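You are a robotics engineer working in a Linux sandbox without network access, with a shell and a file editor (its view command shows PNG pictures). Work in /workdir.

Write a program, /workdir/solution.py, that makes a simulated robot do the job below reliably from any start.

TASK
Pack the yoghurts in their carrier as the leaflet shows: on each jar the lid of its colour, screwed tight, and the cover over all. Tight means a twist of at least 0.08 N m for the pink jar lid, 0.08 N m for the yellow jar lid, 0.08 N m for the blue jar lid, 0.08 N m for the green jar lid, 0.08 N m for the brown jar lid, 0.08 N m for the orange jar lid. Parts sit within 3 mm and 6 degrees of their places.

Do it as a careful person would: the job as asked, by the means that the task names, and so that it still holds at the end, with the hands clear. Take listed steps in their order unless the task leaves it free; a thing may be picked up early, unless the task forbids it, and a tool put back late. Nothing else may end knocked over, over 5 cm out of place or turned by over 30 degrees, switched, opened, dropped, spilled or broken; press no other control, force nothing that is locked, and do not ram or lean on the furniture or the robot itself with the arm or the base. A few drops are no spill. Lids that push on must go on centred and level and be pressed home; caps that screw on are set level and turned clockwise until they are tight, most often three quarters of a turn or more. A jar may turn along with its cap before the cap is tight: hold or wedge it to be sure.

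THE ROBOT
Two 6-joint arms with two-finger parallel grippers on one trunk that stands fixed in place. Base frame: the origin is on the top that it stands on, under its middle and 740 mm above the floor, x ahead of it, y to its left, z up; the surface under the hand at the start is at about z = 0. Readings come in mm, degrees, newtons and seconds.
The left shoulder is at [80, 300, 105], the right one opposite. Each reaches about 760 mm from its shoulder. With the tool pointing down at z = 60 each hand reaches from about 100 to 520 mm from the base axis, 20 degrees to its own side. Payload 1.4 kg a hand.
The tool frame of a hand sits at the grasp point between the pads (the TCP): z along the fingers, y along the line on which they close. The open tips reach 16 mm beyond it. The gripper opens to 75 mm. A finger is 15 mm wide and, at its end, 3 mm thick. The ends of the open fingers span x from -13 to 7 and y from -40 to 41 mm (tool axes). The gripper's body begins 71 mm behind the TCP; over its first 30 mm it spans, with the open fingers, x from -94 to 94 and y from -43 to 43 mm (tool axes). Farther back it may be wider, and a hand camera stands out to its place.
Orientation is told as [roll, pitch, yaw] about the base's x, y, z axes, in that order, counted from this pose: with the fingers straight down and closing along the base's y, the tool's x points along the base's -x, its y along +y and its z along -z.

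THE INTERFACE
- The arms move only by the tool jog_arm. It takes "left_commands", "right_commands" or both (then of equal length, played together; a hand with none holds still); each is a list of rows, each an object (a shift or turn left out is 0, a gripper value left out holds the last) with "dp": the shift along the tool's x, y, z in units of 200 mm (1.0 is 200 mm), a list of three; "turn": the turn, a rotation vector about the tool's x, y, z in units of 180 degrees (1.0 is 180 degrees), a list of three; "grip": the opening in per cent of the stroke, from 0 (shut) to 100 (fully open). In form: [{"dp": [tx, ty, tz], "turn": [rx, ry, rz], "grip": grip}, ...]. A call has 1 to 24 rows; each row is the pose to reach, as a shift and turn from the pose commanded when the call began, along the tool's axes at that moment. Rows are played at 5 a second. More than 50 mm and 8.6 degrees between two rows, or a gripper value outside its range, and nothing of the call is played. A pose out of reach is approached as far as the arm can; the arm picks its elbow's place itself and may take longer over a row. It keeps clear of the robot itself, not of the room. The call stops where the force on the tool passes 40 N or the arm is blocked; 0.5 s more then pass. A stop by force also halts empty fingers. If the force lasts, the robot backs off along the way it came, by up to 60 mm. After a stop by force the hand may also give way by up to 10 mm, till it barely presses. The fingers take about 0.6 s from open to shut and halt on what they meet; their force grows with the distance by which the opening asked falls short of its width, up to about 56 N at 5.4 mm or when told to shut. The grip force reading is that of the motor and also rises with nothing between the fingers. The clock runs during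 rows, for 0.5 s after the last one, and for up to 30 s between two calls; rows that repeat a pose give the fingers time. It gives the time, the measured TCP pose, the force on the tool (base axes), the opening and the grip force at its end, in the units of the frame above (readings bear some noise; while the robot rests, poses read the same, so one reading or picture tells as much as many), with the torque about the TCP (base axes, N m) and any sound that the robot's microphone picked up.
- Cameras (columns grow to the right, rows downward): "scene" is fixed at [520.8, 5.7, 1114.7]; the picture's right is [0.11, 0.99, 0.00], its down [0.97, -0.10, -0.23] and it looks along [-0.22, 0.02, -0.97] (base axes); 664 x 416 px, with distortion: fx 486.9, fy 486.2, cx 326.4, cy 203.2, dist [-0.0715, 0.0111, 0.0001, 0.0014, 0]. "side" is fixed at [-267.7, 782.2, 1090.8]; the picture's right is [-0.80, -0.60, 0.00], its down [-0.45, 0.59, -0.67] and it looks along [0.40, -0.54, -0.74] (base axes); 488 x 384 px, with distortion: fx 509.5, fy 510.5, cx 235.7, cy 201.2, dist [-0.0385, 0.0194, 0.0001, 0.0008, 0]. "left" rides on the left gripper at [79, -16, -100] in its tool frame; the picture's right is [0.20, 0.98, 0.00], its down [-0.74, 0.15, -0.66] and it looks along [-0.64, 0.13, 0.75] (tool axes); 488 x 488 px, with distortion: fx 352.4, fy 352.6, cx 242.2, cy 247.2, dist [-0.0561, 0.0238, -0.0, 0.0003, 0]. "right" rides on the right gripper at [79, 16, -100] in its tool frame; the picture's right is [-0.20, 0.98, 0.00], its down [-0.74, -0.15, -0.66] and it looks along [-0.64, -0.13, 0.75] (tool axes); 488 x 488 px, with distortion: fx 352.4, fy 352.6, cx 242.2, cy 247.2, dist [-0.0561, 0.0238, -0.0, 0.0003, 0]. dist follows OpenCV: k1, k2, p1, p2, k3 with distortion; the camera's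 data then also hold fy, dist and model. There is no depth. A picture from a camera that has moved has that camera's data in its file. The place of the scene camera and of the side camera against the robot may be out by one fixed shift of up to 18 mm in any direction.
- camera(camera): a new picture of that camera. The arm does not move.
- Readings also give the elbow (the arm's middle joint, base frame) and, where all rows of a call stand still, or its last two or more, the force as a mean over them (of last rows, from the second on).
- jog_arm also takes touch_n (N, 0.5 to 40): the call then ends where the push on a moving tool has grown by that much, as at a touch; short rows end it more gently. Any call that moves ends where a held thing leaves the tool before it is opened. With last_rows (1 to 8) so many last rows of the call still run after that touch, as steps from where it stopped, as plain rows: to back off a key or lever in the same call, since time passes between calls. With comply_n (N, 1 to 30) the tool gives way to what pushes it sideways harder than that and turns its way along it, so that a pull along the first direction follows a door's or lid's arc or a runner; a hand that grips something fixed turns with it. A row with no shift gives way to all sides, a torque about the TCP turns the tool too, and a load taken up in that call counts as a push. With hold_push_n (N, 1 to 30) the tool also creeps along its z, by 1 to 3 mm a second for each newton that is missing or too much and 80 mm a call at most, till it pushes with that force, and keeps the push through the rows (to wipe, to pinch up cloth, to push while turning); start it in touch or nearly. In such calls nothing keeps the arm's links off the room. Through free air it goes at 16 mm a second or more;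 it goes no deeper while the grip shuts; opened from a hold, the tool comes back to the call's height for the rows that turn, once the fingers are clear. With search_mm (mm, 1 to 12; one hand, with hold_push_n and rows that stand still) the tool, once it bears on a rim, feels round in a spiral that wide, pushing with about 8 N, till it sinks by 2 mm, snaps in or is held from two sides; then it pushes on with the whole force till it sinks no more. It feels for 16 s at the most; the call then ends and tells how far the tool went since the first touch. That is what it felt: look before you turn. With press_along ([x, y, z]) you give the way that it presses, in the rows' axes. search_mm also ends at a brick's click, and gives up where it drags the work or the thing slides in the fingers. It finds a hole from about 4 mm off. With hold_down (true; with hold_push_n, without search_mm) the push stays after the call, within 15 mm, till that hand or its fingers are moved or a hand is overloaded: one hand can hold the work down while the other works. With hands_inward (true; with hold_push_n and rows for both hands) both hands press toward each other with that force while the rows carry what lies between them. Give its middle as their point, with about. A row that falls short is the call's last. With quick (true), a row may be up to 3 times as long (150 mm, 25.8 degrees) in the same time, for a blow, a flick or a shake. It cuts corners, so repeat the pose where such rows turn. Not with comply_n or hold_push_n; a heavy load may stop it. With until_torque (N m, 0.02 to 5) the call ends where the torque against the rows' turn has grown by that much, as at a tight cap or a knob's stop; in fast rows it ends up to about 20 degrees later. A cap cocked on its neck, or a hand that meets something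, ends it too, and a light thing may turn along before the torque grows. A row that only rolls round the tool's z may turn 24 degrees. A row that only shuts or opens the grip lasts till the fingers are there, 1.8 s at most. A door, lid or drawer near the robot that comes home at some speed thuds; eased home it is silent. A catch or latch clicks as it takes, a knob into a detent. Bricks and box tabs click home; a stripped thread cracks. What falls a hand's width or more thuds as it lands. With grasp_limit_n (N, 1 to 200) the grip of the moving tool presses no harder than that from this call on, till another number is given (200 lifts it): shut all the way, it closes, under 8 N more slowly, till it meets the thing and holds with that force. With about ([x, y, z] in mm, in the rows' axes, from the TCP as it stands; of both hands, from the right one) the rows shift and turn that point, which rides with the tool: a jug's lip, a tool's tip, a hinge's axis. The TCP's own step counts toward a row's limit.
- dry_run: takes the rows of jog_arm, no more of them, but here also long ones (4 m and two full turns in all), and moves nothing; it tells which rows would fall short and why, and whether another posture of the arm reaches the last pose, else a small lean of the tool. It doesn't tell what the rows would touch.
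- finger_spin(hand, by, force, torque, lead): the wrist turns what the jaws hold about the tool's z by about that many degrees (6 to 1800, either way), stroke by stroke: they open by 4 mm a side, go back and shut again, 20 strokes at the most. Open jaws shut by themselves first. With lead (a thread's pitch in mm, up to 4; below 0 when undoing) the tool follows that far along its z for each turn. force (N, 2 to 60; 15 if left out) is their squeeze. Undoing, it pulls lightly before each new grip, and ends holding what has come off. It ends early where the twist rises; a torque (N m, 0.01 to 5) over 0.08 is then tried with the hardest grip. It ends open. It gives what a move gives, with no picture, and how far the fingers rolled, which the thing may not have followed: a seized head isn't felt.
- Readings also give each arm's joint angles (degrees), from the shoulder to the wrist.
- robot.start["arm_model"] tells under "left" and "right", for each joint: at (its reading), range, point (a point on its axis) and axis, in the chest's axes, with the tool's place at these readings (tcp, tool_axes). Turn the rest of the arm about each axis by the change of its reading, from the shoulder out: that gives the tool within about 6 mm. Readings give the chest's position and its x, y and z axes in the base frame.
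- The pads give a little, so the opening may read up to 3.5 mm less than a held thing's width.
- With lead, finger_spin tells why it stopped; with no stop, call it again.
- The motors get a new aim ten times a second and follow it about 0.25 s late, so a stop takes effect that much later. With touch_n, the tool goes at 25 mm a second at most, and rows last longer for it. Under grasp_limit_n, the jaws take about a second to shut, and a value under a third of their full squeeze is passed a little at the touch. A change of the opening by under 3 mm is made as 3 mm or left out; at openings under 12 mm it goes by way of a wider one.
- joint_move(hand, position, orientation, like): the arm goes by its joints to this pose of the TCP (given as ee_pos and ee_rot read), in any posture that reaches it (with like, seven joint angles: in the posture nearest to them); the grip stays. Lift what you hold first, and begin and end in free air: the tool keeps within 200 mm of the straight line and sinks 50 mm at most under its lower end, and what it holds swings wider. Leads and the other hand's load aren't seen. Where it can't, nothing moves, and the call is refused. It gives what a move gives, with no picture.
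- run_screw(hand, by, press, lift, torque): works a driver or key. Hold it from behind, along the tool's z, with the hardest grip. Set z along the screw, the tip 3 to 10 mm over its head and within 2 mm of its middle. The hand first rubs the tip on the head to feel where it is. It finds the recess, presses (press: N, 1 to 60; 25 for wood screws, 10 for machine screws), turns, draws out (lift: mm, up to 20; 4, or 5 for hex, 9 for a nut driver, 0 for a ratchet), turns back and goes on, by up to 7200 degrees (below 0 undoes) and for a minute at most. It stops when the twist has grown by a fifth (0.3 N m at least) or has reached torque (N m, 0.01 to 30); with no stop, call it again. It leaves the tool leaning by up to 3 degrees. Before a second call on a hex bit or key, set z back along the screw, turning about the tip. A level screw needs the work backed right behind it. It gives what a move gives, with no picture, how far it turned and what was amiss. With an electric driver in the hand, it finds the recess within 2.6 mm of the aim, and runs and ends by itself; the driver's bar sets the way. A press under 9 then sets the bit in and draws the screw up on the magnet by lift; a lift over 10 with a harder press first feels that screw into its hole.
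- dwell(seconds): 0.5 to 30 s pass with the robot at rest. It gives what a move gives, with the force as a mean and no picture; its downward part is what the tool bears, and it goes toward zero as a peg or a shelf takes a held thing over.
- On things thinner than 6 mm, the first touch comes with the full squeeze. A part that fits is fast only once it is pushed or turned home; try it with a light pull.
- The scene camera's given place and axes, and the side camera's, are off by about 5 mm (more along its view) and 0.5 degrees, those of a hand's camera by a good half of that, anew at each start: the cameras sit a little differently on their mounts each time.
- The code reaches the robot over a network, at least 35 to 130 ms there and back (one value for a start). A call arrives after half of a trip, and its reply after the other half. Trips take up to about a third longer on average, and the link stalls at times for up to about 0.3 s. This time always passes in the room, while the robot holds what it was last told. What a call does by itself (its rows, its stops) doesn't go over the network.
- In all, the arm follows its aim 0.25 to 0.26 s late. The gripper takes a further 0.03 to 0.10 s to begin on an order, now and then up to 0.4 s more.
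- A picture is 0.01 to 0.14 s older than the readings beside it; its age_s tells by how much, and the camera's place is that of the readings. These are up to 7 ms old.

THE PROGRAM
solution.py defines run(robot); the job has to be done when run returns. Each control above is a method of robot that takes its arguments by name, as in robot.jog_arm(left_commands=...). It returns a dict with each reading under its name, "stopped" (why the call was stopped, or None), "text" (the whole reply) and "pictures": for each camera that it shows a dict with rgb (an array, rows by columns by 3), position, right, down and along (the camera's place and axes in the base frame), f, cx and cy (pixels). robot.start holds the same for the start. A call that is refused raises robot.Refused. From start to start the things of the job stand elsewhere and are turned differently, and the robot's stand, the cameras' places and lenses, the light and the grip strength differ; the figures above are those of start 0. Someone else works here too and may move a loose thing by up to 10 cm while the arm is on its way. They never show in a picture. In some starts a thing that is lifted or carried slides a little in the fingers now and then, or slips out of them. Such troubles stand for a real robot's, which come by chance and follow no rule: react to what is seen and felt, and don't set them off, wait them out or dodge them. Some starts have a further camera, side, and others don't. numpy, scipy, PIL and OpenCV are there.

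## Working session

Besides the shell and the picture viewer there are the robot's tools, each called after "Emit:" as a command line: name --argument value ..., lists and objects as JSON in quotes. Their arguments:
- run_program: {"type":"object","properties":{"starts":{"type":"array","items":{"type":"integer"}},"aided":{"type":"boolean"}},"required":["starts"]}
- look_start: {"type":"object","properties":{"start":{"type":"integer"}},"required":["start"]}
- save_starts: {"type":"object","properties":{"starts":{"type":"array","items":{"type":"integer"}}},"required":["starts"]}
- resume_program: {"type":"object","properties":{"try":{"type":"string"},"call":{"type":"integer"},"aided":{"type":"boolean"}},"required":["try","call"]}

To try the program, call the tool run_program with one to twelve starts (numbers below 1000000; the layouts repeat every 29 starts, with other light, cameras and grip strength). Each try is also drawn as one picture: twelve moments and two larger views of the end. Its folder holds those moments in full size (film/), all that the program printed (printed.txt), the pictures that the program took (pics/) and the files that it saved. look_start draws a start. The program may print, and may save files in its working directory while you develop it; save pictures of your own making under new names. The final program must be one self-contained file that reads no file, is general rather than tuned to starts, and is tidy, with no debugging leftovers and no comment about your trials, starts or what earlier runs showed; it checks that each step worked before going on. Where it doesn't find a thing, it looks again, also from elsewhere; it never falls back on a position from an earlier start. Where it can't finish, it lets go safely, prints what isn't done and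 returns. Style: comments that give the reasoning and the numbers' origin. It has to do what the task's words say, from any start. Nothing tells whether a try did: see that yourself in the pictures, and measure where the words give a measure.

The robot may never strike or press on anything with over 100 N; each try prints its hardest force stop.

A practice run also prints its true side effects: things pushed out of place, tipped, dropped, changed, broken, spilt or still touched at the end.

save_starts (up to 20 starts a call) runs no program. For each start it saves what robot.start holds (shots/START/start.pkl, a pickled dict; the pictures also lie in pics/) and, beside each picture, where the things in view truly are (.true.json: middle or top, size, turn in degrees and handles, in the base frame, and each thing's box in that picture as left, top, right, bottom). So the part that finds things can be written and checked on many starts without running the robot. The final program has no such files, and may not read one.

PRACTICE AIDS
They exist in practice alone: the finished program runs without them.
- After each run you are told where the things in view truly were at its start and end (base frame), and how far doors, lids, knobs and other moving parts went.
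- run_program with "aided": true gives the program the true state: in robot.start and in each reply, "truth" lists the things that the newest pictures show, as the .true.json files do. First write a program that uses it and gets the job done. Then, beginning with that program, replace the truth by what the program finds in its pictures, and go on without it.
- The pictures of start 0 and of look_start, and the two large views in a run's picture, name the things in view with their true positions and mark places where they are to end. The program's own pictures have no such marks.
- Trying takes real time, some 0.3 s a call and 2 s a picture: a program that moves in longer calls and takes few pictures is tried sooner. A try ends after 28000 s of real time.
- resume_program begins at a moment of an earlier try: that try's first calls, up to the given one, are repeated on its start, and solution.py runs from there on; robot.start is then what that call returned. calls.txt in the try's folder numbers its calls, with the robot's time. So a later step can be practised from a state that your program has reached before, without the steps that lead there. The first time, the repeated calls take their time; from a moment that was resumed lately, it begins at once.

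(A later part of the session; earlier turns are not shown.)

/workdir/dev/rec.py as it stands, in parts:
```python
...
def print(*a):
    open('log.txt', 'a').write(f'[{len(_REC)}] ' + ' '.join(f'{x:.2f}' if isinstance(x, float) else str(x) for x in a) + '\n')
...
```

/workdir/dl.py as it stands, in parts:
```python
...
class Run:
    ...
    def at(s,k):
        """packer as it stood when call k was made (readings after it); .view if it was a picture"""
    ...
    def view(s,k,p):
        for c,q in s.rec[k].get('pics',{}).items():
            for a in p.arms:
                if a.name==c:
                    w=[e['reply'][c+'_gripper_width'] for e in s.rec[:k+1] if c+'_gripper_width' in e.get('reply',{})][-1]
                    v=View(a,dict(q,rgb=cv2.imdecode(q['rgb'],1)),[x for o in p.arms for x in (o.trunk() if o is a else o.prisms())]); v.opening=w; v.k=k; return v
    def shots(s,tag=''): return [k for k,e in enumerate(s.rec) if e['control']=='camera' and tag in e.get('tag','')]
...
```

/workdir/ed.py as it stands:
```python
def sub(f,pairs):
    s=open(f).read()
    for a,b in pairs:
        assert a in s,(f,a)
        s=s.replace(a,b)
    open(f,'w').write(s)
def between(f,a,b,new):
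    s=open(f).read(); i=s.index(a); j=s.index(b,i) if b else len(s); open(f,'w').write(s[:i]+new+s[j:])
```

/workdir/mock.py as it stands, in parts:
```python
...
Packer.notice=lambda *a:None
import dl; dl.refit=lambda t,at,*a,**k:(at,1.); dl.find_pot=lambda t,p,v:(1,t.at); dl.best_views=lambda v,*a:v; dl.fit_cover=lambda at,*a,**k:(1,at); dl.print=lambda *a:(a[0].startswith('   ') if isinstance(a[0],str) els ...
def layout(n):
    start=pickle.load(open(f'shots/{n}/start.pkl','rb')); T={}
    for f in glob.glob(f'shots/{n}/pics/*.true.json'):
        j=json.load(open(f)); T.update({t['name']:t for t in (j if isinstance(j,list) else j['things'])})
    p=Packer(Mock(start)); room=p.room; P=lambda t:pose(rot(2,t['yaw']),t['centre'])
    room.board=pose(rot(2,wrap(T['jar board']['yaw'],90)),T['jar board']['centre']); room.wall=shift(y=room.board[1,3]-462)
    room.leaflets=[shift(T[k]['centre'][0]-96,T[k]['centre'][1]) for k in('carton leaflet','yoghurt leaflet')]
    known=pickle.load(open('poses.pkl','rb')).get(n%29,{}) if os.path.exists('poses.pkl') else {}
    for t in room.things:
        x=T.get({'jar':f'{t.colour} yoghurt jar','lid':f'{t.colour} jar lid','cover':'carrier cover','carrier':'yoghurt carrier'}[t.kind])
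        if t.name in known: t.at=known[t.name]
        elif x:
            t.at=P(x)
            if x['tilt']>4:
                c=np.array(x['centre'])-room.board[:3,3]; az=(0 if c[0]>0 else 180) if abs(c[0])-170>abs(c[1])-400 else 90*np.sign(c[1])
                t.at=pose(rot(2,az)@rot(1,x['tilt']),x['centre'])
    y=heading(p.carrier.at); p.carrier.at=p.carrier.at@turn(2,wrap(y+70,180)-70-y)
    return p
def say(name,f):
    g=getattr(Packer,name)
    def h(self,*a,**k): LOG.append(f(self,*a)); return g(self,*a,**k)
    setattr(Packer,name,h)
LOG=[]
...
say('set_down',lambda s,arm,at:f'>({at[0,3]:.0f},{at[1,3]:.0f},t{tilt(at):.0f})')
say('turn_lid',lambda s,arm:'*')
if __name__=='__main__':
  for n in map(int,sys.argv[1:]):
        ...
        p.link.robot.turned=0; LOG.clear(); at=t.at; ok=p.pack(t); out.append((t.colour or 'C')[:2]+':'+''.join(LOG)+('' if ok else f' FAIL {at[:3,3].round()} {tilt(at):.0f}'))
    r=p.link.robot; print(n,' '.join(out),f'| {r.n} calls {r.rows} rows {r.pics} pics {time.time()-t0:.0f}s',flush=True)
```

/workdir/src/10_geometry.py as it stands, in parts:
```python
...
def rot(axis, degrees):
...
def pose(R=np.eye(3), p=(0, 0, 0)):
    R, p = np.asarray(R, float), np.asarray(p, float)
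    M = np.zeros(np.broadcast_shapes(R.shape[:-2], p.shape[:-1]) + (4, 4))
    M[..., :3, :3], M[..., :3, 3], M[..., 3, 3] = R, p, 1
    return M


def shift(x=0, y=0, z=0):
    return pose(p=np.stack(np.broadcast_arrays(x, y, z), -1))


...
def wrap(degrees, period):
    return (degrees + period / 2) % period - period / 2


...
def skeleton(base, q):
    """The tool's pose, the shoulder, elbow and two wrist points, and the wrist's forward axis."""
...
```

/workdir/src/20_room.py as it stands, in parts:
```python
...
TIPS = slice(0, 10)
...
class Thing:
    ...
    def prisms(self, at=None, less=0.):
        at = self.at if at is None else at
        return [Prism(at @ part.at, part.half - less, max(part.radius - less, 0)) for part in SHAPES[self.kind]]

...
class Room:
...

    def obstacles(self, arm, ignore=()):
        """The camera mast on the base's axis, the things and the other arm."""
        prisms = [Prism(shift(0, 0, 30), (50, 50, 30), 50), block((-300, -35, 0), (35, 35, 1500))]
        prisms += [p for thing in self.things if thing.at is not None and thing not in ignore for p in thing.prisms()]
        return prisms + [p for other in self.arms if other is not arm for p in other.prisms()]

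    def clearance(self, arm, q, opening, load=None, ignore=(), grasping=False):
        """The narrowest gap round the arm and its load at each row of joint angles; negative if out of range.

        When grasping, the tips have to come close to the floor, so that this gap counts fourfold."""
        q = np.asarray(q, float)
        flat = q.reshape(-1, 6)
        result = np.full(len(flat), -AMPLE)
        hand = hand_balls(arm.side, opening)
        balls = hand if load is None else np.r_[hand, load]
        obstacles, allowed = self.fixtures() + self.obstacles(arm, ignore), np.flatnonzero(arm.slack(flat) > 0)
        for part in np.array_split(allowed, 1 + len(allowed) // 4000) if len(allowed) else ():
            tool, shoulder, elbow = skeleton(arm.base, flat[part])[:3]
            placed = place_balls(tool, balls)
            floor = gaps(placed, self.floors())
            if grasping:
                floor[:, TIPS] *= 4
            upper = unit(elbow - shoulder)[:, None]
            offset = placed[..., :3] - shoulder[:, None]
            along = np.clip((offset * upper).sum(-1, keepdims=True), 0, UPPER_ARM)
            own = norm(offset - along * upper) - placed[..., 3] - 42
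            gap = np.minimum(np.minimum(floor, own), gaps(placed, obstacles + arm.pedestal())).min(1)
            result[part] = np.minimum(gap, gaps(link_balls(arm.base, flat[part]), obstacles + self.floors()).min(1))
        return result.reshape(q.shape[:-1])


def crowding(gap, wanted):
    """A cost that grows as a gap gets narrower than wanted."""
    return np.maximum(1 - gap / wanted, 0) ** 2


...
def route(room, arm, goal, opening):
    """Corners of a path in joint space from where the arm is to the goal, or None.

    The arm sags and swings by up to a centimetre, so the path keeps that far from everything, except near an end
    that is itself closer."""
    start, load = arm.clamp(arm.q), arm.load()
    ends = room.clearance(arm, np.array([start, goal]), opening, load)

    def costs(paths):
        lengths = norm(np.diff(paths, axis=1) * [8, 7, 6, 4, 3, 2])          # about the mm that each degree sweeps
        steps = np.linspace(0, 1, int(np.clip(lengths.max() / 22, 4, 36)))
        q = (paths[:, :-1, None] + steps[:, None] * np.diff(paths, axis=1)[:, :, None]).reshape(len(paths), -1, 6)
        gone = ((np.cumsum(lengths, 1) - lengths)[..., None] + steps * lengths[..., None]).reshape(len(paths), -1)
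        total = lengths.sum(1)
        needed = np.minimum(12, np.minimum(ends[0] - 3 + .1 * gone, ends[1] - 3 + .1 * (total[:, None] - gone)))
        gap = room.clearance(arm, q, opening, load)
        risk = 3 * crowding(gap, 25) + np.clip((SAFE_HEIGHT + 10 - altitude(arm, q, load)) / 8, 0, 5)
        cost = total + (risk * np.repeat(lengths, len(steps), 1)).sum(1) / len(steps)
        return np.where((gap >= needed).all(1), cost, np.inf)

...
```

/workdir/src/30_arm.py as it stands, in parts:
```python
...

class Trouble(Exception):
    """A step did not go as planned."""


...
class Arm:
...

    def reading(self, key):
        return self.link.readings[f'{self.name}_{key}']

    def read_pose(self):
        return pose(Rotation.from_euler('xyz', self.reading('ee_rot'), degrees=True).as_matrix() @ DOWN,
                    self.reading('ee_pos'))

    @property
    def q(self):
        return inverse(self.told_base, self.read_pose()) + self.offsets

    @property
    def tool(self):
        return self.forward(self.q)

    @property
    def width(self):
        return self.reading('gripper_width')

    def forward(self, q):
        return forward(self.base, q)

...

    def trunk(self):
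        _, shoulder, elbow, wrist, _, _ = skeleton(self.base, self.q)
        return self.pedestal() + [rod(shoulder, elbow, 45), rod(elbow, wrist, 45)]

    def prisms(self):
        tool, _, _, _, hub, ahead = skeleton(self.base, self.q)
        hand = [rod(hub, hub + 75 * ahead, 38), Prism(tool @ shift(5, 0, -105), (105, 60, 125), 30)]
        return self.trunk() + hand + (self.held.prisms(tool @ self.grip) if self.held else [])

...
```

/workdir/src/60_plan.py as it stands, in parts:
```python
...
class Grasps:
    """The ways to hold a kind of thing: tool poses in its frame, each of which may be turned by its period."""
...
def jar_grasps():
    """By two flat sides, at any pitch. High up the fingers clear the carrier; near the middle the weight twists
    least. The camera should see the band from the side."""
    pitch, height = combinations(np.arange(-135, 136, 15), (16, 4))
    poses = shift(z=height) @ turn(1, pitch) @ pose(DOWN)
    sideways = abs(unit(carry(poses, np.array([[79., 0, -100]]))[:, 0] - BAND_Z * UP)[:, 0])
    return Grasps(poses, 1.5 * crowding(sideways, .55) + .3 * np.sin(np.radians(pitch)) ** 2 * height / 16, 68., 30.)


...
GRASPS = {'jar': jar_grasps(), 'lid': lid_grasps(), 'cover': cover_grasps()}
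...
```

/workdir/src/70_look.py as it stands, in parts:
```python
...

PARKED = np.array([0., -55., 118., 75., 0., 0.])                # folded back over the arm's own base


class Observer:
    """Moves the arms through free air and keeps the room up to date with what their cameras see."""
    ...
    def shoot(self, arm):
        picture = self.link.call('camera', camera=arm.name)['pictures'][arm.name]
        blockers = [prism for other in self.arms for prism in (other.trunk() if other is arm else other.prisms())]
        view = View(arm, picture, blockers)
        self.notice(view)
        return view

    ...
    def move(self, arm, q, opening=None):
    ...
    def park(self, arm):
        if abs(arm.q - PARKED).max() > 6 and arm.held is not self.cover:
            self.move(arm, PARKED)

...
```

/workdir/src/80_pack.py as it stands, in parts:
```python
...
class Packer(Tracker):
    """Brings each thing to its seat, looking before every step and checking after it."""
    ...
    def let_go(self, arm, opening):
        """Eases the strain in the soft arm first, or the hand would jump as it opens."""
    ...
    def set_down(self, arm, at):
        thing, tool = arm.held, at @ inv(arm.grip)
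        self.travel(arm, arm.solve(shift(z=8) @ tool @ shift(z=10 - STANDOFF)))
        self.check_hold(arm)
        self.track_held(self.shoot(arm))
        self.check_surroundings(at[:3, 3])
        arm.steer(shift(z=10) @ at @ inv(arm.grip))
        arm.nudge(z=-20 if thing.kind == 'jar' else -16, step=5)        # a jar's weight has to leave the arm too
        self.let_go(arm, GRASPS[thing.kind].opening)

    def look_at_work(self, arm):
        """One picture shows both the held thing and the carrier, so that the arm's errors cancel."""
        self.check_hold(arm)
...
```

```bash
cd /workdir && python3 - <<'E'
from ed import *
sub('mock.py',[("room.leaflets=[shift(T[k]['centre'][0]-96,T[k]['centre'][1]) for k in('carton leaflet','yoghurt leaflet')]","room.leaflets=[shift(T[k]['centre'][0]-96,T[k]['centre'][1]) if k in T else shift(room.board[0,3]+235,room.board[1,3]+y) for k,y in(('carton leaflet',-220),('yoghurt leaflet',220))]")])
E
python3 mock.py 0 2>&1 | tail -30
```

```text
0 pi:l30>(115,-105,t0)l-15 ye:l-45 bl:l-30 gr:r-45>(290,-180,t0)r-45 br:r-15 or:r0 pi:r-40****** ye:r-30****** bl:r-20***** gr:r-40****** br:r-20***** or:r-10***** | 445 calls 2700 rows 117 pics 10s
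```

```bash
cd /workdir && (python3 mock.py $(seq 1 14) > o1.txt 2>&1 &  python3 mock.py $(seq 15 28) > o2.txt 2>&1; wait); cat o1.txt o2.txt | uniq -c | sed 's/\*\*\**/*/g; s/^ *1 //; s/ calls.*pics//' | cut -c1-330
```

```text
     15      ! there is no way to take the orange jar
     15      ! there is no way to take the yellow lid
1 pi:l-15 ye:r-15>(140,95,t0)r-45 bl:l0>(115,45,t0)l-30 gr:l-30 br:l-15 or:r-105>(115,-30,t90) FAIL [ 377. -411.   41.] 54 pi:l-40* ye:r-10>(115,95,t0) FAIL [ 211. -310.   20.] 0 bl:r-20* gr:r-40* br:r-40* or:r-40* | 444 15s
     15      ! there is no way to take the green jar
Traceback (most recent call last):
  File "/workdir/mock.py", line 63, in <module>
    p.link.robot.turned=0; LOG.clear(); at=t.at; ok=p.pack(t); out.append((t.colour or 'C')[:2]+':'+''.join(LOG)+('' if ok else f' FAIL {at[:3,3].round()} {tilt(at):.0f}'))
                                                    ~~~~~~^^^
  File "/workdir/src/80_pack.py", line 229, in pack
    plan, misses = self.fetch(thing, setbacks), 0
                   ~~~~~~~~~~^^^^^^^^^^^^^^^^^
  File "/workdir/src/80_pack.py", line 187, in fetch
    views = self.locate(thing, arm, camera)
  File "/workdir/src/75_track.py", line 200, in locate
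    self.find([thing], views, before[:3, 3])
    ~~~~~~~~~^^^^^^^^^^^^^^^^^^^^^^^^^^^^^^^
  File "/workdir/src/75_track.py", line 167, in find
    self.identify([thing for thing in things if thing.at is None], views)
    ~~~~~~~~~~~~~^^^^^^^^^^^^^^^^^^^^^^^^^^^^^^^^^^^^^^^^^^^^^^^^^^^^^^^^
  File "/workdir/src/75_track.py", line 144, in identify
    if not self.accept(thing, worth, at, views):
           ~~~~~~~~~~~^^^^^^^^^^^^^^^^^^^^^^^^^
  File "/workdir/src/75_track.py", line 123, in accept
    self.track(thing, views if thing is self.cover else best_views(views, at[:3, 3], thing.colour))
                                                                          ~~^^^^^^^
TypeError: 'NoneType' object is not subscriptable
     16      ! there is no way to take the pink jar
     15      ! there is no way to take the yellow jar
     16      ! there is no way to take the brown jar
     15      ! there is no way to take the orange jar
     15      ! there is no way to take the yellow lid
15 pi: FAIL [143. 365.  25.] 90 ye:r-90>(290,-255,t90) FAIL [588. -82.  45.] 54 bl:l-30 gr:r-45>(140,120,t0)r-45 br: FAIL [170. 256.  42.] 12 or:r-90>(490,-180,t90) FAIL [ 585. -213.   39.] 60 pi:l-20* ye:r20>(115,-80,t0) FAIL [ 198. -219.   18.] 27 bl:r-20* gr:r-30* br:r-30* or:r-20* | 477 24s
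     16      ! there is no way to take the brown jar
     15      ! there is no way to take the orange jar
     16      ! there is no way to take the pink lid
16 pi:r-45 ye:r-45 bl:r-45 gr:r-45 br: FAIL [143. 362.  25.] 90 or:r-75>(115,45,t90) FAIL [ 586. -254.   41.] 53 pi: FAIL [549.  27.  18.] 26 ye:r-30* bl:r-20* gr:r-20* br:r-20* or:r-20* | 423 15s
     ! the right arm has no free way
     14      ! there is no way to take the orange jar
     15      ! there is no way to take the yellow lid
     15      ! there is no way to take the green lid
17 pi:l0 ye:l-45 bl:l-30 gr:l-60 br:l-45 or:r60>(115,-80,t0)>(265,-105,t90) FAIL [ 481. -404.   43.] 20 pi:r-40* ye:r10>(290,-280,t0) FAIL [ 192. -156.   17.] 23 bl:l-40* gr:r-10>(115,95,t0) FAIL [ 404. -333.   20.] 0 br:r-40* or:r-60* | 453 18s
     15      ! there is no way to take the yellow jar
     15      ! there is no way to take the green jar
     15      ! there is no way to take the pink lid
     15      ! there is no way to take the yellow lid
18 pi:l-45 ye:r-90>(115,-130,t90) FAIL [ 592. -193.   42.] 47 bl:r-45 gr:r-90>(315,-280,t90) FAIL [ 588. -107.   42.] 49 br:l15>(265,220,t0)l-45 or:l-30 pi:r-10>(115,20,t0) FAIL [ 436. -136.   20.] 0 ye:r10>(365,-180,t0) FAIL [ 184. -243.   15.] 17 bl:r-20* gr:r-30* br:r-30* or:r-10* | 437 20s
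     16      ! there is no way to take the pink jar
     15      ! there is no way to take the yellow jar
     15      ! there is no way to take the yellow lid
19 pi: FAIL [139. 260.  25.] 90 ye:r-90>(290,-205,t90) FAIL [ 583. -315.   38.] 64 bl:l-45 gr:r-30>(140,-30,t0)r-15 br:l-15>(115,-80,t0)l-45 or:l-30 pi:r-40* ye:r10>(490,-330,t0) FAIL [ 162. -252.   14.] 15 bl:r-50* gr:r-20* br:r-20* or:r-20* | 468 16s
     15      ! there is no way to take the green jar
     16      ! there is no way to take the orange jar
20 pi:l-15 ye:r-15>(440,-155,t0)r-45 bl:r-15 gr:r-90>(115,-55,t90) FAIL [ 588. -267.   41.] 52 br:r-45 or: FAIL [584. -64.  38.] 64 pi:r-40* ye:r-30* bl:r-20* gr:r-30* br:r-60* or:r-20* | 476 15s
     ! the right arm has no free way
     14      ! there is no way to take the yellow lid
     15      ! there is no way to take the orange lid
21 pi:l0 ye:r-15>(265,-155,t0)r-45 bl:r-45 gr:r-45 br:r-15 or:r-45 pi:r-40* ye:r10>(115,-5,t0)>(115,-5,t0) FAIL [ 214. -336.   17.] 23 bl:r-20* gr:r-40* br:r-20* or:r10>(290,-280,t0) FAIL [ 165. -249.    8.] 0 | 398 18s
     16      ! there is no way to take the orange jar
     15      ! there is no way to take the blue lid
22 pi:l30 ye:r-15>(115,-80,t0)r-15 bl:r-45 gr:r-45 br:r-60 or: FAIL [582. -66.  32.] 77 pi:r-40* ye:r-50* bl:r40>(240,-230,t0) FAIL [ 192. -318.   16.] 22 gr:r-20* br:r-60* or:r-10* | 411 15s
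Traceback (most recent call last):
  File "/workdir/mock.py", line 60, in <module>
    p=layout(n); t0=time.time(); p.wake(); out=[]
  File "/workdir/mock.py", line 37, in layout
    room.board=pose(rot(2,wrap(T['jar board']['yaw'],90)),T['jar board']['centre']); room.wall=shift(y=room.board[1,3]-462)
                               ~^^^^^^^^^^^^^
KeyError: 'jar board'
```

```bash
cd /workdir && python3 - <<'E'
from ed import *
sub('src/70_look.py',[("PARKED = np.array([0., -55., 118., 75., 0., 0.])                # folded back over the arm's own base\n\n\n",""),
("""        if abs(arm.q - PARKED).max() > 6 and arm.held is not self.cover:
            self.move(arm, PARKED)""","""        if abs(arm.q - arm.q_idle).max() > 6:
            self.move(arm, PARKED)"""),
("(other.trunk() if other is arm else other.prisms())","(other.trunk(other.q) if other is arm else other.prisms(other.q))")])
sub('src/30_arm.py',[("class Trouble","PARKED = np.array([0., -55., 118., 75., 0., 0.])                # folded back over the arm's own base\n\n\nclass Trouble"),
("""    def trunk(self):
        _, shoulder, elbow, wrist, _, _ = skeleton(self.base, self.q)""","""    @property
    def q_idle(self):
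        \"\"\"Where the arm is while the other one works. With the cover it stays, to be looked at.\"\"\"
        return self.q if self.held and self.held.kind == 'cover' else PARKED

    def trunk(self, q):
        _, shoulder, elbow, wrist, _, _ = skeleton(self.base, q)"""),
("""    def prisms(self):
        tool, _, _, _, hub, ahead = skeleton(self.base, self.q)""","""    def prisms(self, q):
        tool, _, _, _, hub, ahead = skeleton(self.base, q)"""),("return self.trunk() + hand","return self.trunk(q) + hand")])
sub('src/20_room.py',[("def obstacles(self, arm, ignore=()):","def obstacles(self, arm, ignore=(), now=False):"),
('"""The camera mast on the base\'s axis, the things and the other arm."""','"""The camera mast on the base\'s axis, the things, and the other arm as it is now or when it has made way."""'),
("for p in other.prisms()]\n\n    def clearance(self, arm, q, opening, load=None, ignore=(), grasping=False):","\n                         for p in other.prisms(other.q if now else other.q_idle)]\n\n    def clearance(self, arm, q, opening, load=None, ignore=(), grasping=False, now=False):"),
("if other is not arm \n","if other is not arm\n"),
("self.obstacles(arm, ignore), np.flat","self.obstacles(arm, ignore, now), np.flat"),
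("np.array([start, goal]), opening, load)","np.array([start, goal]), opening, load, now=True)"),("gap = room.clearance(arm, q, opening, load)\n        risk","gap = room.clearance(arm, q, opening, load, now=True)\n        risk")])
sub('dl.py',[("(o.trunk() if o is a else o.prisms())","(o.trunk(o.q) if o is a else o.prisms(o.q))")])
sub('mock.py',[("room.board=pose(rot(2,wrap(T['jar board']['yaw'],90)),T['jar board']['centre']);","room.board=pose(rot(2,wrap(T['jar board']['yaw'],90)),T['jar board']['centre']) if 'jar board' in T else shift(322,-24,6);"),
("dl.find_pot=lambda t,p,v:(1,t.at);","dl.find_pot=lambda t,p,v:(1,t.at); Packer.locate=lambda *a,**k:[];"),
("or print('     !',*a)","or LOG.append('' if any(str(a[0])[-9:] in x for x in LOG) else f'[{str(a[0])[-28:]}]')"),
("say('turn_lid',lambda s,arm:'*')\n",""),("| {r.n} calls {r.rows} rows {r.pics} pics {time","| {time")])
E
(python3 mock.py $(seq 0 14) > o1.txt 2>&1 &  python3 mock.py $(seq 15 28) > o2.txt 2>&1; wait); cat o1.txt o2.txt | sed 's/\[[^]]*take the[^]]*\]//g; s/ \+/ /g; s/\. / /g' | cut -c1-330
```

```text
0 pi:l30>(115,-105,t0)l-15 ye:r-45 bl:l-30 gr:r-45 br:l-45 or:r0 pi:r-40 ye:r-30 bl:r-20 gr:r-40 br:r-20 or:r-10 | 12s
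1 pi:l-15 ye:r-30 bl:l-45 gr:r-45 br:l-15 or:r-105>(315,-205,t90) FAIL [ 377 -411 41.] 54 pi:l-40 ye:r-30 bl:r-20 gr:r-40 br:r-40 or:l-30 | 11s
2 pi:l0 ye:r-45 bl:l-45 gr:r-75>(315,-280,t90) FAIL [ 587 -258 45.] 53 br:l30 or:r-45 pi:l-50 ye:r-20 bl:r-50 gr:l-30 br:r-20 or:r-10 | 11s
3 pi:l-15 ye:r-45 bl:l-45 gr:r-45 br:r-45 or:r-45 pi:l-40 ye:r0>(115,-80,t0) FAIL [ 171 -233 8.] 0 bl:r-20 gr:r-50 br:r-50 or:r-10 | 8s
4 pi:l-15 ye:r-90>(315,-230,t90) FAIL [ 585 -163 39.] 60 bl:r-45 gr:l-45 br:l0 or: FAIL [573 152 25.] 90 pi:l-20 ye:r-50 bl: FAIL [ 183 -323 18.] 26 gr:r-30 br:r-20 or:r-20 | 11s
5 pi:l0 ye:r-45 bl:l-15 gr:r-45 br:l-45 or:r-45 pi:l-20 ye:l-10 bl:r-40 gr:r-50>(315,-130,t0) FAIL [ 350 -392 15.] 17 br:r-20 or:l-30 | 10s
6 pi:l0 ye:r-30 bl:r-45 gr:r-45 br:l0 or:r-45 pi:r-40 ye:l-20 bl:r-60 gr:l-20 br:r-20 or:l-30 | 7s
7 pi:l0 ye:r-120>(290,-130,t90) FAIL [ 571 -110 25.] 90 bl:r-45 gr:r-45 br:l0 or:r-45 pi:l-30 ye:r-20 bl:r-20 gr:r-30 br:r-20 or:r-10 | 8s
8 pi:l-15 ye:r-75>(340,-305,t90) FAIL [ 589 -294 41.] 52 bl:l-45 gr:r-45 br:r-45 or:l-30 pi:l-20 ye:r10>(115,-30,t0) FAIL [ 192 -346 16.] 23 bl:r-20 gr:r-40 br:r-50 or:l-20 | 10s
9 pi:l75>(190,370,t90) FAIL [172 403 25.] 90 ye:l-45 bl:r-45 gr:l-45 br:l-45 or:r-45 pi:r-10>(165,-55,t0) FAIL [ 448 -227 20.] 0 ye:l-40 bl:l-40 gr:r-50 br:r-50 or:r-30 | 10s
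10 pi:l15 ye:r-45 bl:l-75>(115,120,t90) FAIL [139 436 25.] 90 gr: FAIL [ 586 -159 39.] 59 br:l-60 or:r-45 pi:l-30 ye:r-30 bl:r10>(140,-30,t0) FAIL [ 184 -268 15.] 17 gr:r-30 br:r-40 or:l-40 | 11s
11 pi:r-45 ye:l-45 bl:l-30 gr: FAIL [ 484 -411 41.] 51 br:l-60 or:r0 pi:r-50 ye:l-20 bl:r-20 gr:r-30 br:r-40 or:r-10 | 8s
12 pi:l-45 ye:r-45 bl:r-45 gr:r-60 br:l0 or:r-45 pi:r-40 ye:r-30 bl:r-20 gr:r-20 br:r-20 or:r-20 | 6s
13 pi:l105>(265,245,t90) FAIL [136 51 25.] 90 ye:r-45 bl:l-30 gr:r-30 br:l-60 or:r-45 pi:r-40 ye:r-50 bl:r-20 gr:r-20 br:r-20 or:r-10 | 8s
14 pi:l0 ye:l-45 bl:r-45 gr: FAIL [ 495 -405 25.] 90 br:l-60 or:r-45 pi:r-40 ye:l-30 bl:r-20 gr:r-30 br:r-20 or:r-20 | 9s
15 pi: FAIL [143 365 25.] 90 ye:r-90>(290,-255,t90) FAIL [588 -82 45.] 54 bl:l-30 gr:r-45 br:l30>(140,120,t0)r-45 or:r-90>(490,-180,t90) FAIL [ 585 -213 39.] 60 pi:l-20 ye:r20>(115,-80,t0) FAIL [ 198 -219 18.] 27 bl:r-20 gr:r-30 br:r-30 or:r-20 | 14s
16 pi:l-15 ye:r-45 bl:r-45 gr:r-45 br: FAIL [143 362 25.] 90 or:r-75>(115,45,t90) FAIL [ 586 -254 41.] 53 pi: FAIL [549 27 18.] 26 ye:r-30 bl:r-20 gr:r-20 br:r-20 or:r-20 | 11s
17 pi:l0 ye:l-45 bl:l-30 gr:r-45 br:r-45 or:r60>(265,-305,t90) FAIL [ 481 -404 43.] 20 pi:l-10 ye:l-30 bl:l-40 gr:r-30 br:r-40 or:l-40 | 11s
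18 pi:l-45 ye:r-90>(315,-280,t90) FAIL [ 592 -193 42.] 47 bl:r-45 gr:r-90>(115,120,t90) FAIL [ 588 -107 42.] 49 br:l15>(265,220,t0)l-45 or:r-45 pi:r-40 ye:r10>(115,-5,t0) FAIL [ 184 -243 15.] 17 bl:r-20 gr:r-30 br:r-30 or:r-10 | 17s
19 pi: FAIL [139 260 25.] 90 ye:r-90>(290,-205,t90) FAIL [ 583 -315 38.] 64 bl:l-45 gr:r-45 br:l-45 or:l-30 pi:r-30 ye:r10>(115,-80,t0) FAIL [ 162 -252 14.] 15 bl:r-50 gr:r-20 br:r-20 or:r-20 | 12s
20 pi:l-15 ye:r-45 bl:r-15 gr:r-75>(115,-130,t90) FAIL [ 588 -267 41.] 52 br:r-45 or: FAIL [584 -64 38.] 64 pi:l-40 ye:r-30 bl:r-20 gr:r-30 br:r-60 or:r-20 | 10s
21 pi:l0 ye:r-45 bl:l-30 gr:l-45 br:l0 or:r-45 pi:r-40 ye:r10>(115,-5,t0) FAIL [ 214 -336 17.] 23 bl:r-20 gr:r-40 br:r-20 or:r10>(240,-230,t0) FAIL [ 165 -249 8.] 0 | 12s
22 pi:l30 ye:r-45 bl:r-45 gr:r-45 br:l-15 or: FAIL [582 -66 32.] 77 pi:r-40 ye:r-50 bl:r40>(240,-230,t0) FAIL [ 192 -318 16.] 22 gr:r-20 br:r-60 or:r-10 | 9s
23 pi:l0 ye:r60>(215,-355,t90) FAIL [ 322 -453 43.] 19 bl:r-45 gr:r-60 br:l-45 or:r-90>(315,-155,t90) FAIL [539 7 41.] 52 pi:r-20 ye:l-10 bl:r-30 gr:r-10 br:r-40 or:r-20 | 9s
24 pi:l45>(115,95,t0)r-45 ye:r-45 bl:r-45 gr:r-45 br:l-45 or:r-75>(115,20,t90) FAIL [ 587 -311 41.] 50 pi:r-30 ye:r-50 bl:r-20 green lid ? br:r-20 or:r-10 | 8s
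25 pi:l90>(265,20,t90) FAIL [143 396 30.] 90 ye:r-45 bl:l-90>(265,170,t90) FAIL [145 76 25.] 90 gr:r-60>(140,120,t0)l0 br:l-45 or:r-45 pi:r-40 ye:l-20 bl:l-50 gr:r-30 br:r-30 or:r-20 | 15s
26 pi:l-15 ye:r-45 bl:l-45 gr:r-75>(115,-80,t90) FAIL [ 591 -362 41.] 50 br:r-45 or:l-30 pi:r-40 ye:r-10>(165,95,t0) FAIL [ 173 -237 8.] 0 bl:r-20 gr:r-30 br:r-20 or:r-10 | 11s
27 pi:l0 ye:r-45 bl:l-15 gr:r-45 br:l75>(265,195,t90)l-45 or:r-30 pi:r-40 ye:l-10 bl:r20>(390,-105,t0) FAIL [ 203 -220 17.] 24 gr:r-40 br:r-30 or:l-30 | 9s
28 pi:l-45 ye:r-45 bl:r-45 gr:r-45 br:l-15 or: FAIL [587 -86 41.] 51 pi:l-30 ye:l-30 bl:l-40 gr:r-40 br:r-20 or:r0>(290,-280,t0) FAIL [ 195 -295 16.] 19 | 9s
```

```bash
cd /workdir && python3 - <<'E'
from ed import *
sub('src/20_room.py',[("When grasping, the tips have to come close to the floor, so that this gap counts fourfold.","When grasping, the tips have to come close to the floor, and may even brush it."),("floor[:, TIPS] *= 4","floor[:, TIPS] = 2.5 * (floor[:, TIPS] + 3.2)")])
sub('src/80_pack.py',[("        self.let_go(arm, GRASPS[thing.kind].opening)\n\n    def look_at_work","        self.let_go(arm, GRASPS[thing.kind].opening)\n        thing.at = at\n\n    def look_at_work")])
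sub('src/60_plan.py',[("""    return Grasps(poses, 1.5 * crowding(sideways, .55) + .3 * np.sin(np.radians(pitch)) ** 2 * height / 16, 68., 30.)""",
"""    costs = 1.5 * crowding(sideways, .55) + np.sin(np.radians(pitch)) ** 2 * (.6 + height / 50)
    return Grasps(poses, costs, 68., 30.)""")])
E
python3 mock.py 0 1 2 3| sed 's/\[[^]]*take the[^]]*\]//g; s/ \+/ /g; s/\. / /g' | cut -c1-330; ./build.sh dev/rec.py
```

```text
0 pi:l30>(115,-105,t0)l-15 ye:r-45 bl:l-30 gr:r-45 br:l-15 or:r0 pi:r-40 ye:r-30 bl:r-20 gr:r-40 br:r-20 or:r-10 | 7s
1 pi:l-15 ye:r-30 bl:l-45 gr:r-45 br:l-15 or:r-105>(315,-205,t90)r-60 pi:l-40 ye:r-30 bl:r-20 gr:r-40 br:r-40 or:l-30 | 8s
2 pi:l0 ye:r-15 bl:r-15 gr:r-75>(315,-280,t90)r-60 br:l30>(115,95,t0)l0 or:r-15 pi:l-50 ye:r-20 bl:r-50 gr:l-30 br:r-20 or:r-10 | 8s
3 pi:l-15 ye:r-45 bl:l-45 gr:r-45 br:l-15 or:r0 pi:l-40 ye:r0>(115,-80,t0)l-20 bl:r-20 gr:r-50 br:r-50 or:r-10 | 7s
2242 solution.py
```

Emit:
run_program --starts '[0,6,12]' --aided true

```text
start 0: the program ran to its end; ended at 3187 s after 1572 calls; force stops 0; side effects: none; picture: runs/013_start0/film.png
truly, at the start (base frame, mm): yoghurt carrier middle [362.0, 26.0, 30.0], turned -90.0 degrees; pink yoghurt jar middle [169.0, 322.0, 43.0], turned 52.0 degrees; yellow yoghurt jar middle [478.0, -174.0, 50.0], turned 127.0 degrees; blue yoghurt jar middle [310.0, 271.0, 50.0], turned 176.0 degrees; green yoghurt jar middle [499.0, -368.0, 50.0], turned -64.0 degrees; brown yoghurt jar middle [215.0, 80.0, 50.0], turned -50.0 degrees; orange yoghurt jar middle [323.0, -361.0, 50.0], turned -173.0 degrees; carrier cover middle [442.0, 298.0, 56.0], turned -90.0 degrees; pink jar lid middle [525.0, -68.0, 20.0], turned 156.0 degrees; yellow jar lid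 middle [209.0, -351.0, 20.0], turned -108.0 degrees; blue jar lid middle [203.0, -219.0, 20.0], turned -150.0 degrees; green jar lid middle [553.0, -279.0, 16.0], turned 76.0 degrees; brown jar lid middle [392.0, -137.0, 20.0], turned -3.0 degrees; orange jar lid middle [226.0, -66.0, 20.0], turned 117.0 degrees; yoghurt leaflet middle [682.0, 246.0, 133.0], turned -90.0 degrees; jar board middle [372.0, 26.0, 6.0], turned -90.0 degrees
truly, at the end (base frame, mm): yoghurt carrier middle [362.0, 26.0, 30.0], turned -90.0 degrees; pink yoghurt jar middle [168.0, 323.0, 43.0], turned 52.0 degrees; yellow yoghurt jar middle [402.0, 27.0, 56.0], turned 89.0 degrees; blue yoghurt jar middle [402.0, -50.0, 56.0], turned 180.0 degrees; green yoghurt jar middle [322.0, 103.0, 56.0], turned -90.0 degrees; brown yoghurt jar middle [322.0, 27.0, 56.0], turned -1.0 degrees; orange yoghurt jar middle [322.0, -51.0, 56.0], turned -89.0 degrees; carrier cover middle [442.0, 298.0, 56.0], turned -90.0 degrees; pink jar lid middle [402.0, 104.0, 26.0], turned 132.0 degrees; yellow jar lid middle [402.0, 27.0, 88.0], turned -100.0 degrees; blue jar lid middle [277.0, -295.0, 20.0], turned -170.0 degrees; green jar lid middle [322.0, 103.0, 88.0], turned 151.0 degrees; brown jar lid middle [322.0, 27.0, 88.0], turned 10.0 degrees; orange jar lid middle [322.0, -51.0, 88.0], turned 78.0 degrees; jar board middle [372.0, 26.0, 6.0], turned -90.0 degrees

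start 6: the program ran to its end; ended at 2064 s after 1059 calls; force stops 0; side effects: yog yellow lid is still touched; yog blue lid is still touched; picture: runs/013_start6/film.png
truly, at the start (base frame, mm): yoghurt carrier middle [347.0, 37.0, 30.0], turned -86.0 degrees; pink yoghurt jar middle [185.0, 348.0, 50.0], turned -56.0 degrees; yellow yoghurt jar middle [529.0, -195.0, 50.0], turned -133.0 degrees; blue yoghurt jar middle [201.0, 83.0, 50.0], turned -98.0 degrees; green yoghurt jar middle [445.0, -321.0, 50.0], turned 98.0 degrees; brown yoghurt jar middle [191.0, 161.0, 50.0], turned -106.0 degrees; orange yoghurt jar middle [482.0, -63.0, 50.0], turned -112.0 degrees; carrier cover middle [396.0, 335.0, 56.0], turned -80.0 degrees; pink jar lid middle [555.0, -281.0, 18.0], turned -15.0 degrees; yellow jar lid middle [204.0, -64.0, 20.0], turned -18.0 degrees; blue jar lid middle [227.0, -368.0, 17.0], turned 138.0 degrees; green jar lid middle [350.0, -141.0, 20.0], turned 177.0 degrees; brown jar lid middle [348.0, -351.0, 20.0], turned -110.0 degrees; orange jar lid middle [179.0, -148.0, 14.0], turned -176.0 degrees; yoghurt leaflet middle [676.0, 252.0, 133.0], turned -90.0 degrees; jar board middle [357.0, 38.0, 6.0], turned -86.0 degrees
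truly, at the end (base frame, mm): yoghurt carrier middle [347.0, 37.0, 30.0], turned -86.0 degrees; pink yoghurt jar middle [382.0, 115.0, 56.0], turned -86.0 degrees; yellow yoghurt jar middle [178.0, 301.0, 167.0], turned -114.0 degrees; blue yoghurt jar middle [393.0, -36.0, 56.0], turned 94.0 degrees; green yoghurt jar middle [301.0, 109.0, 56.0], turned -86.0 degrees; brown yoghurt jar middle [306.0, 34.0, 56.0], turned -177.0 degrees; orange yoghurt jar middle [311.0, -42.0, 56.0], turned 4.0 degrees; carrier cover middle [396.0, 335.0, 56.0], turned -80.0 degrees; pink jar lid middle [117.0, 95.0, 8.0], turned -154.0 degrees; yellow jar lid middle [174.0, 299.0, 203.0], turned -67.0 degrees; blue jar lid middle [196.0, -295.0, 205.0], turned -134.0 degrees; green jar lid middle [350.0, -141.0, 20.0], turned 177.0 degrees; brown jar lid middle [348.0, -351.0, 20.0], turned -110.0 degrees; orange jar lid middle [179.0, -148.0, 14.0], turned -176.0 degrees; jar board middle [357.0, 38.0, 6.0], turned -86.0 degrees

start 12: the simulator could not run this start; take another
```

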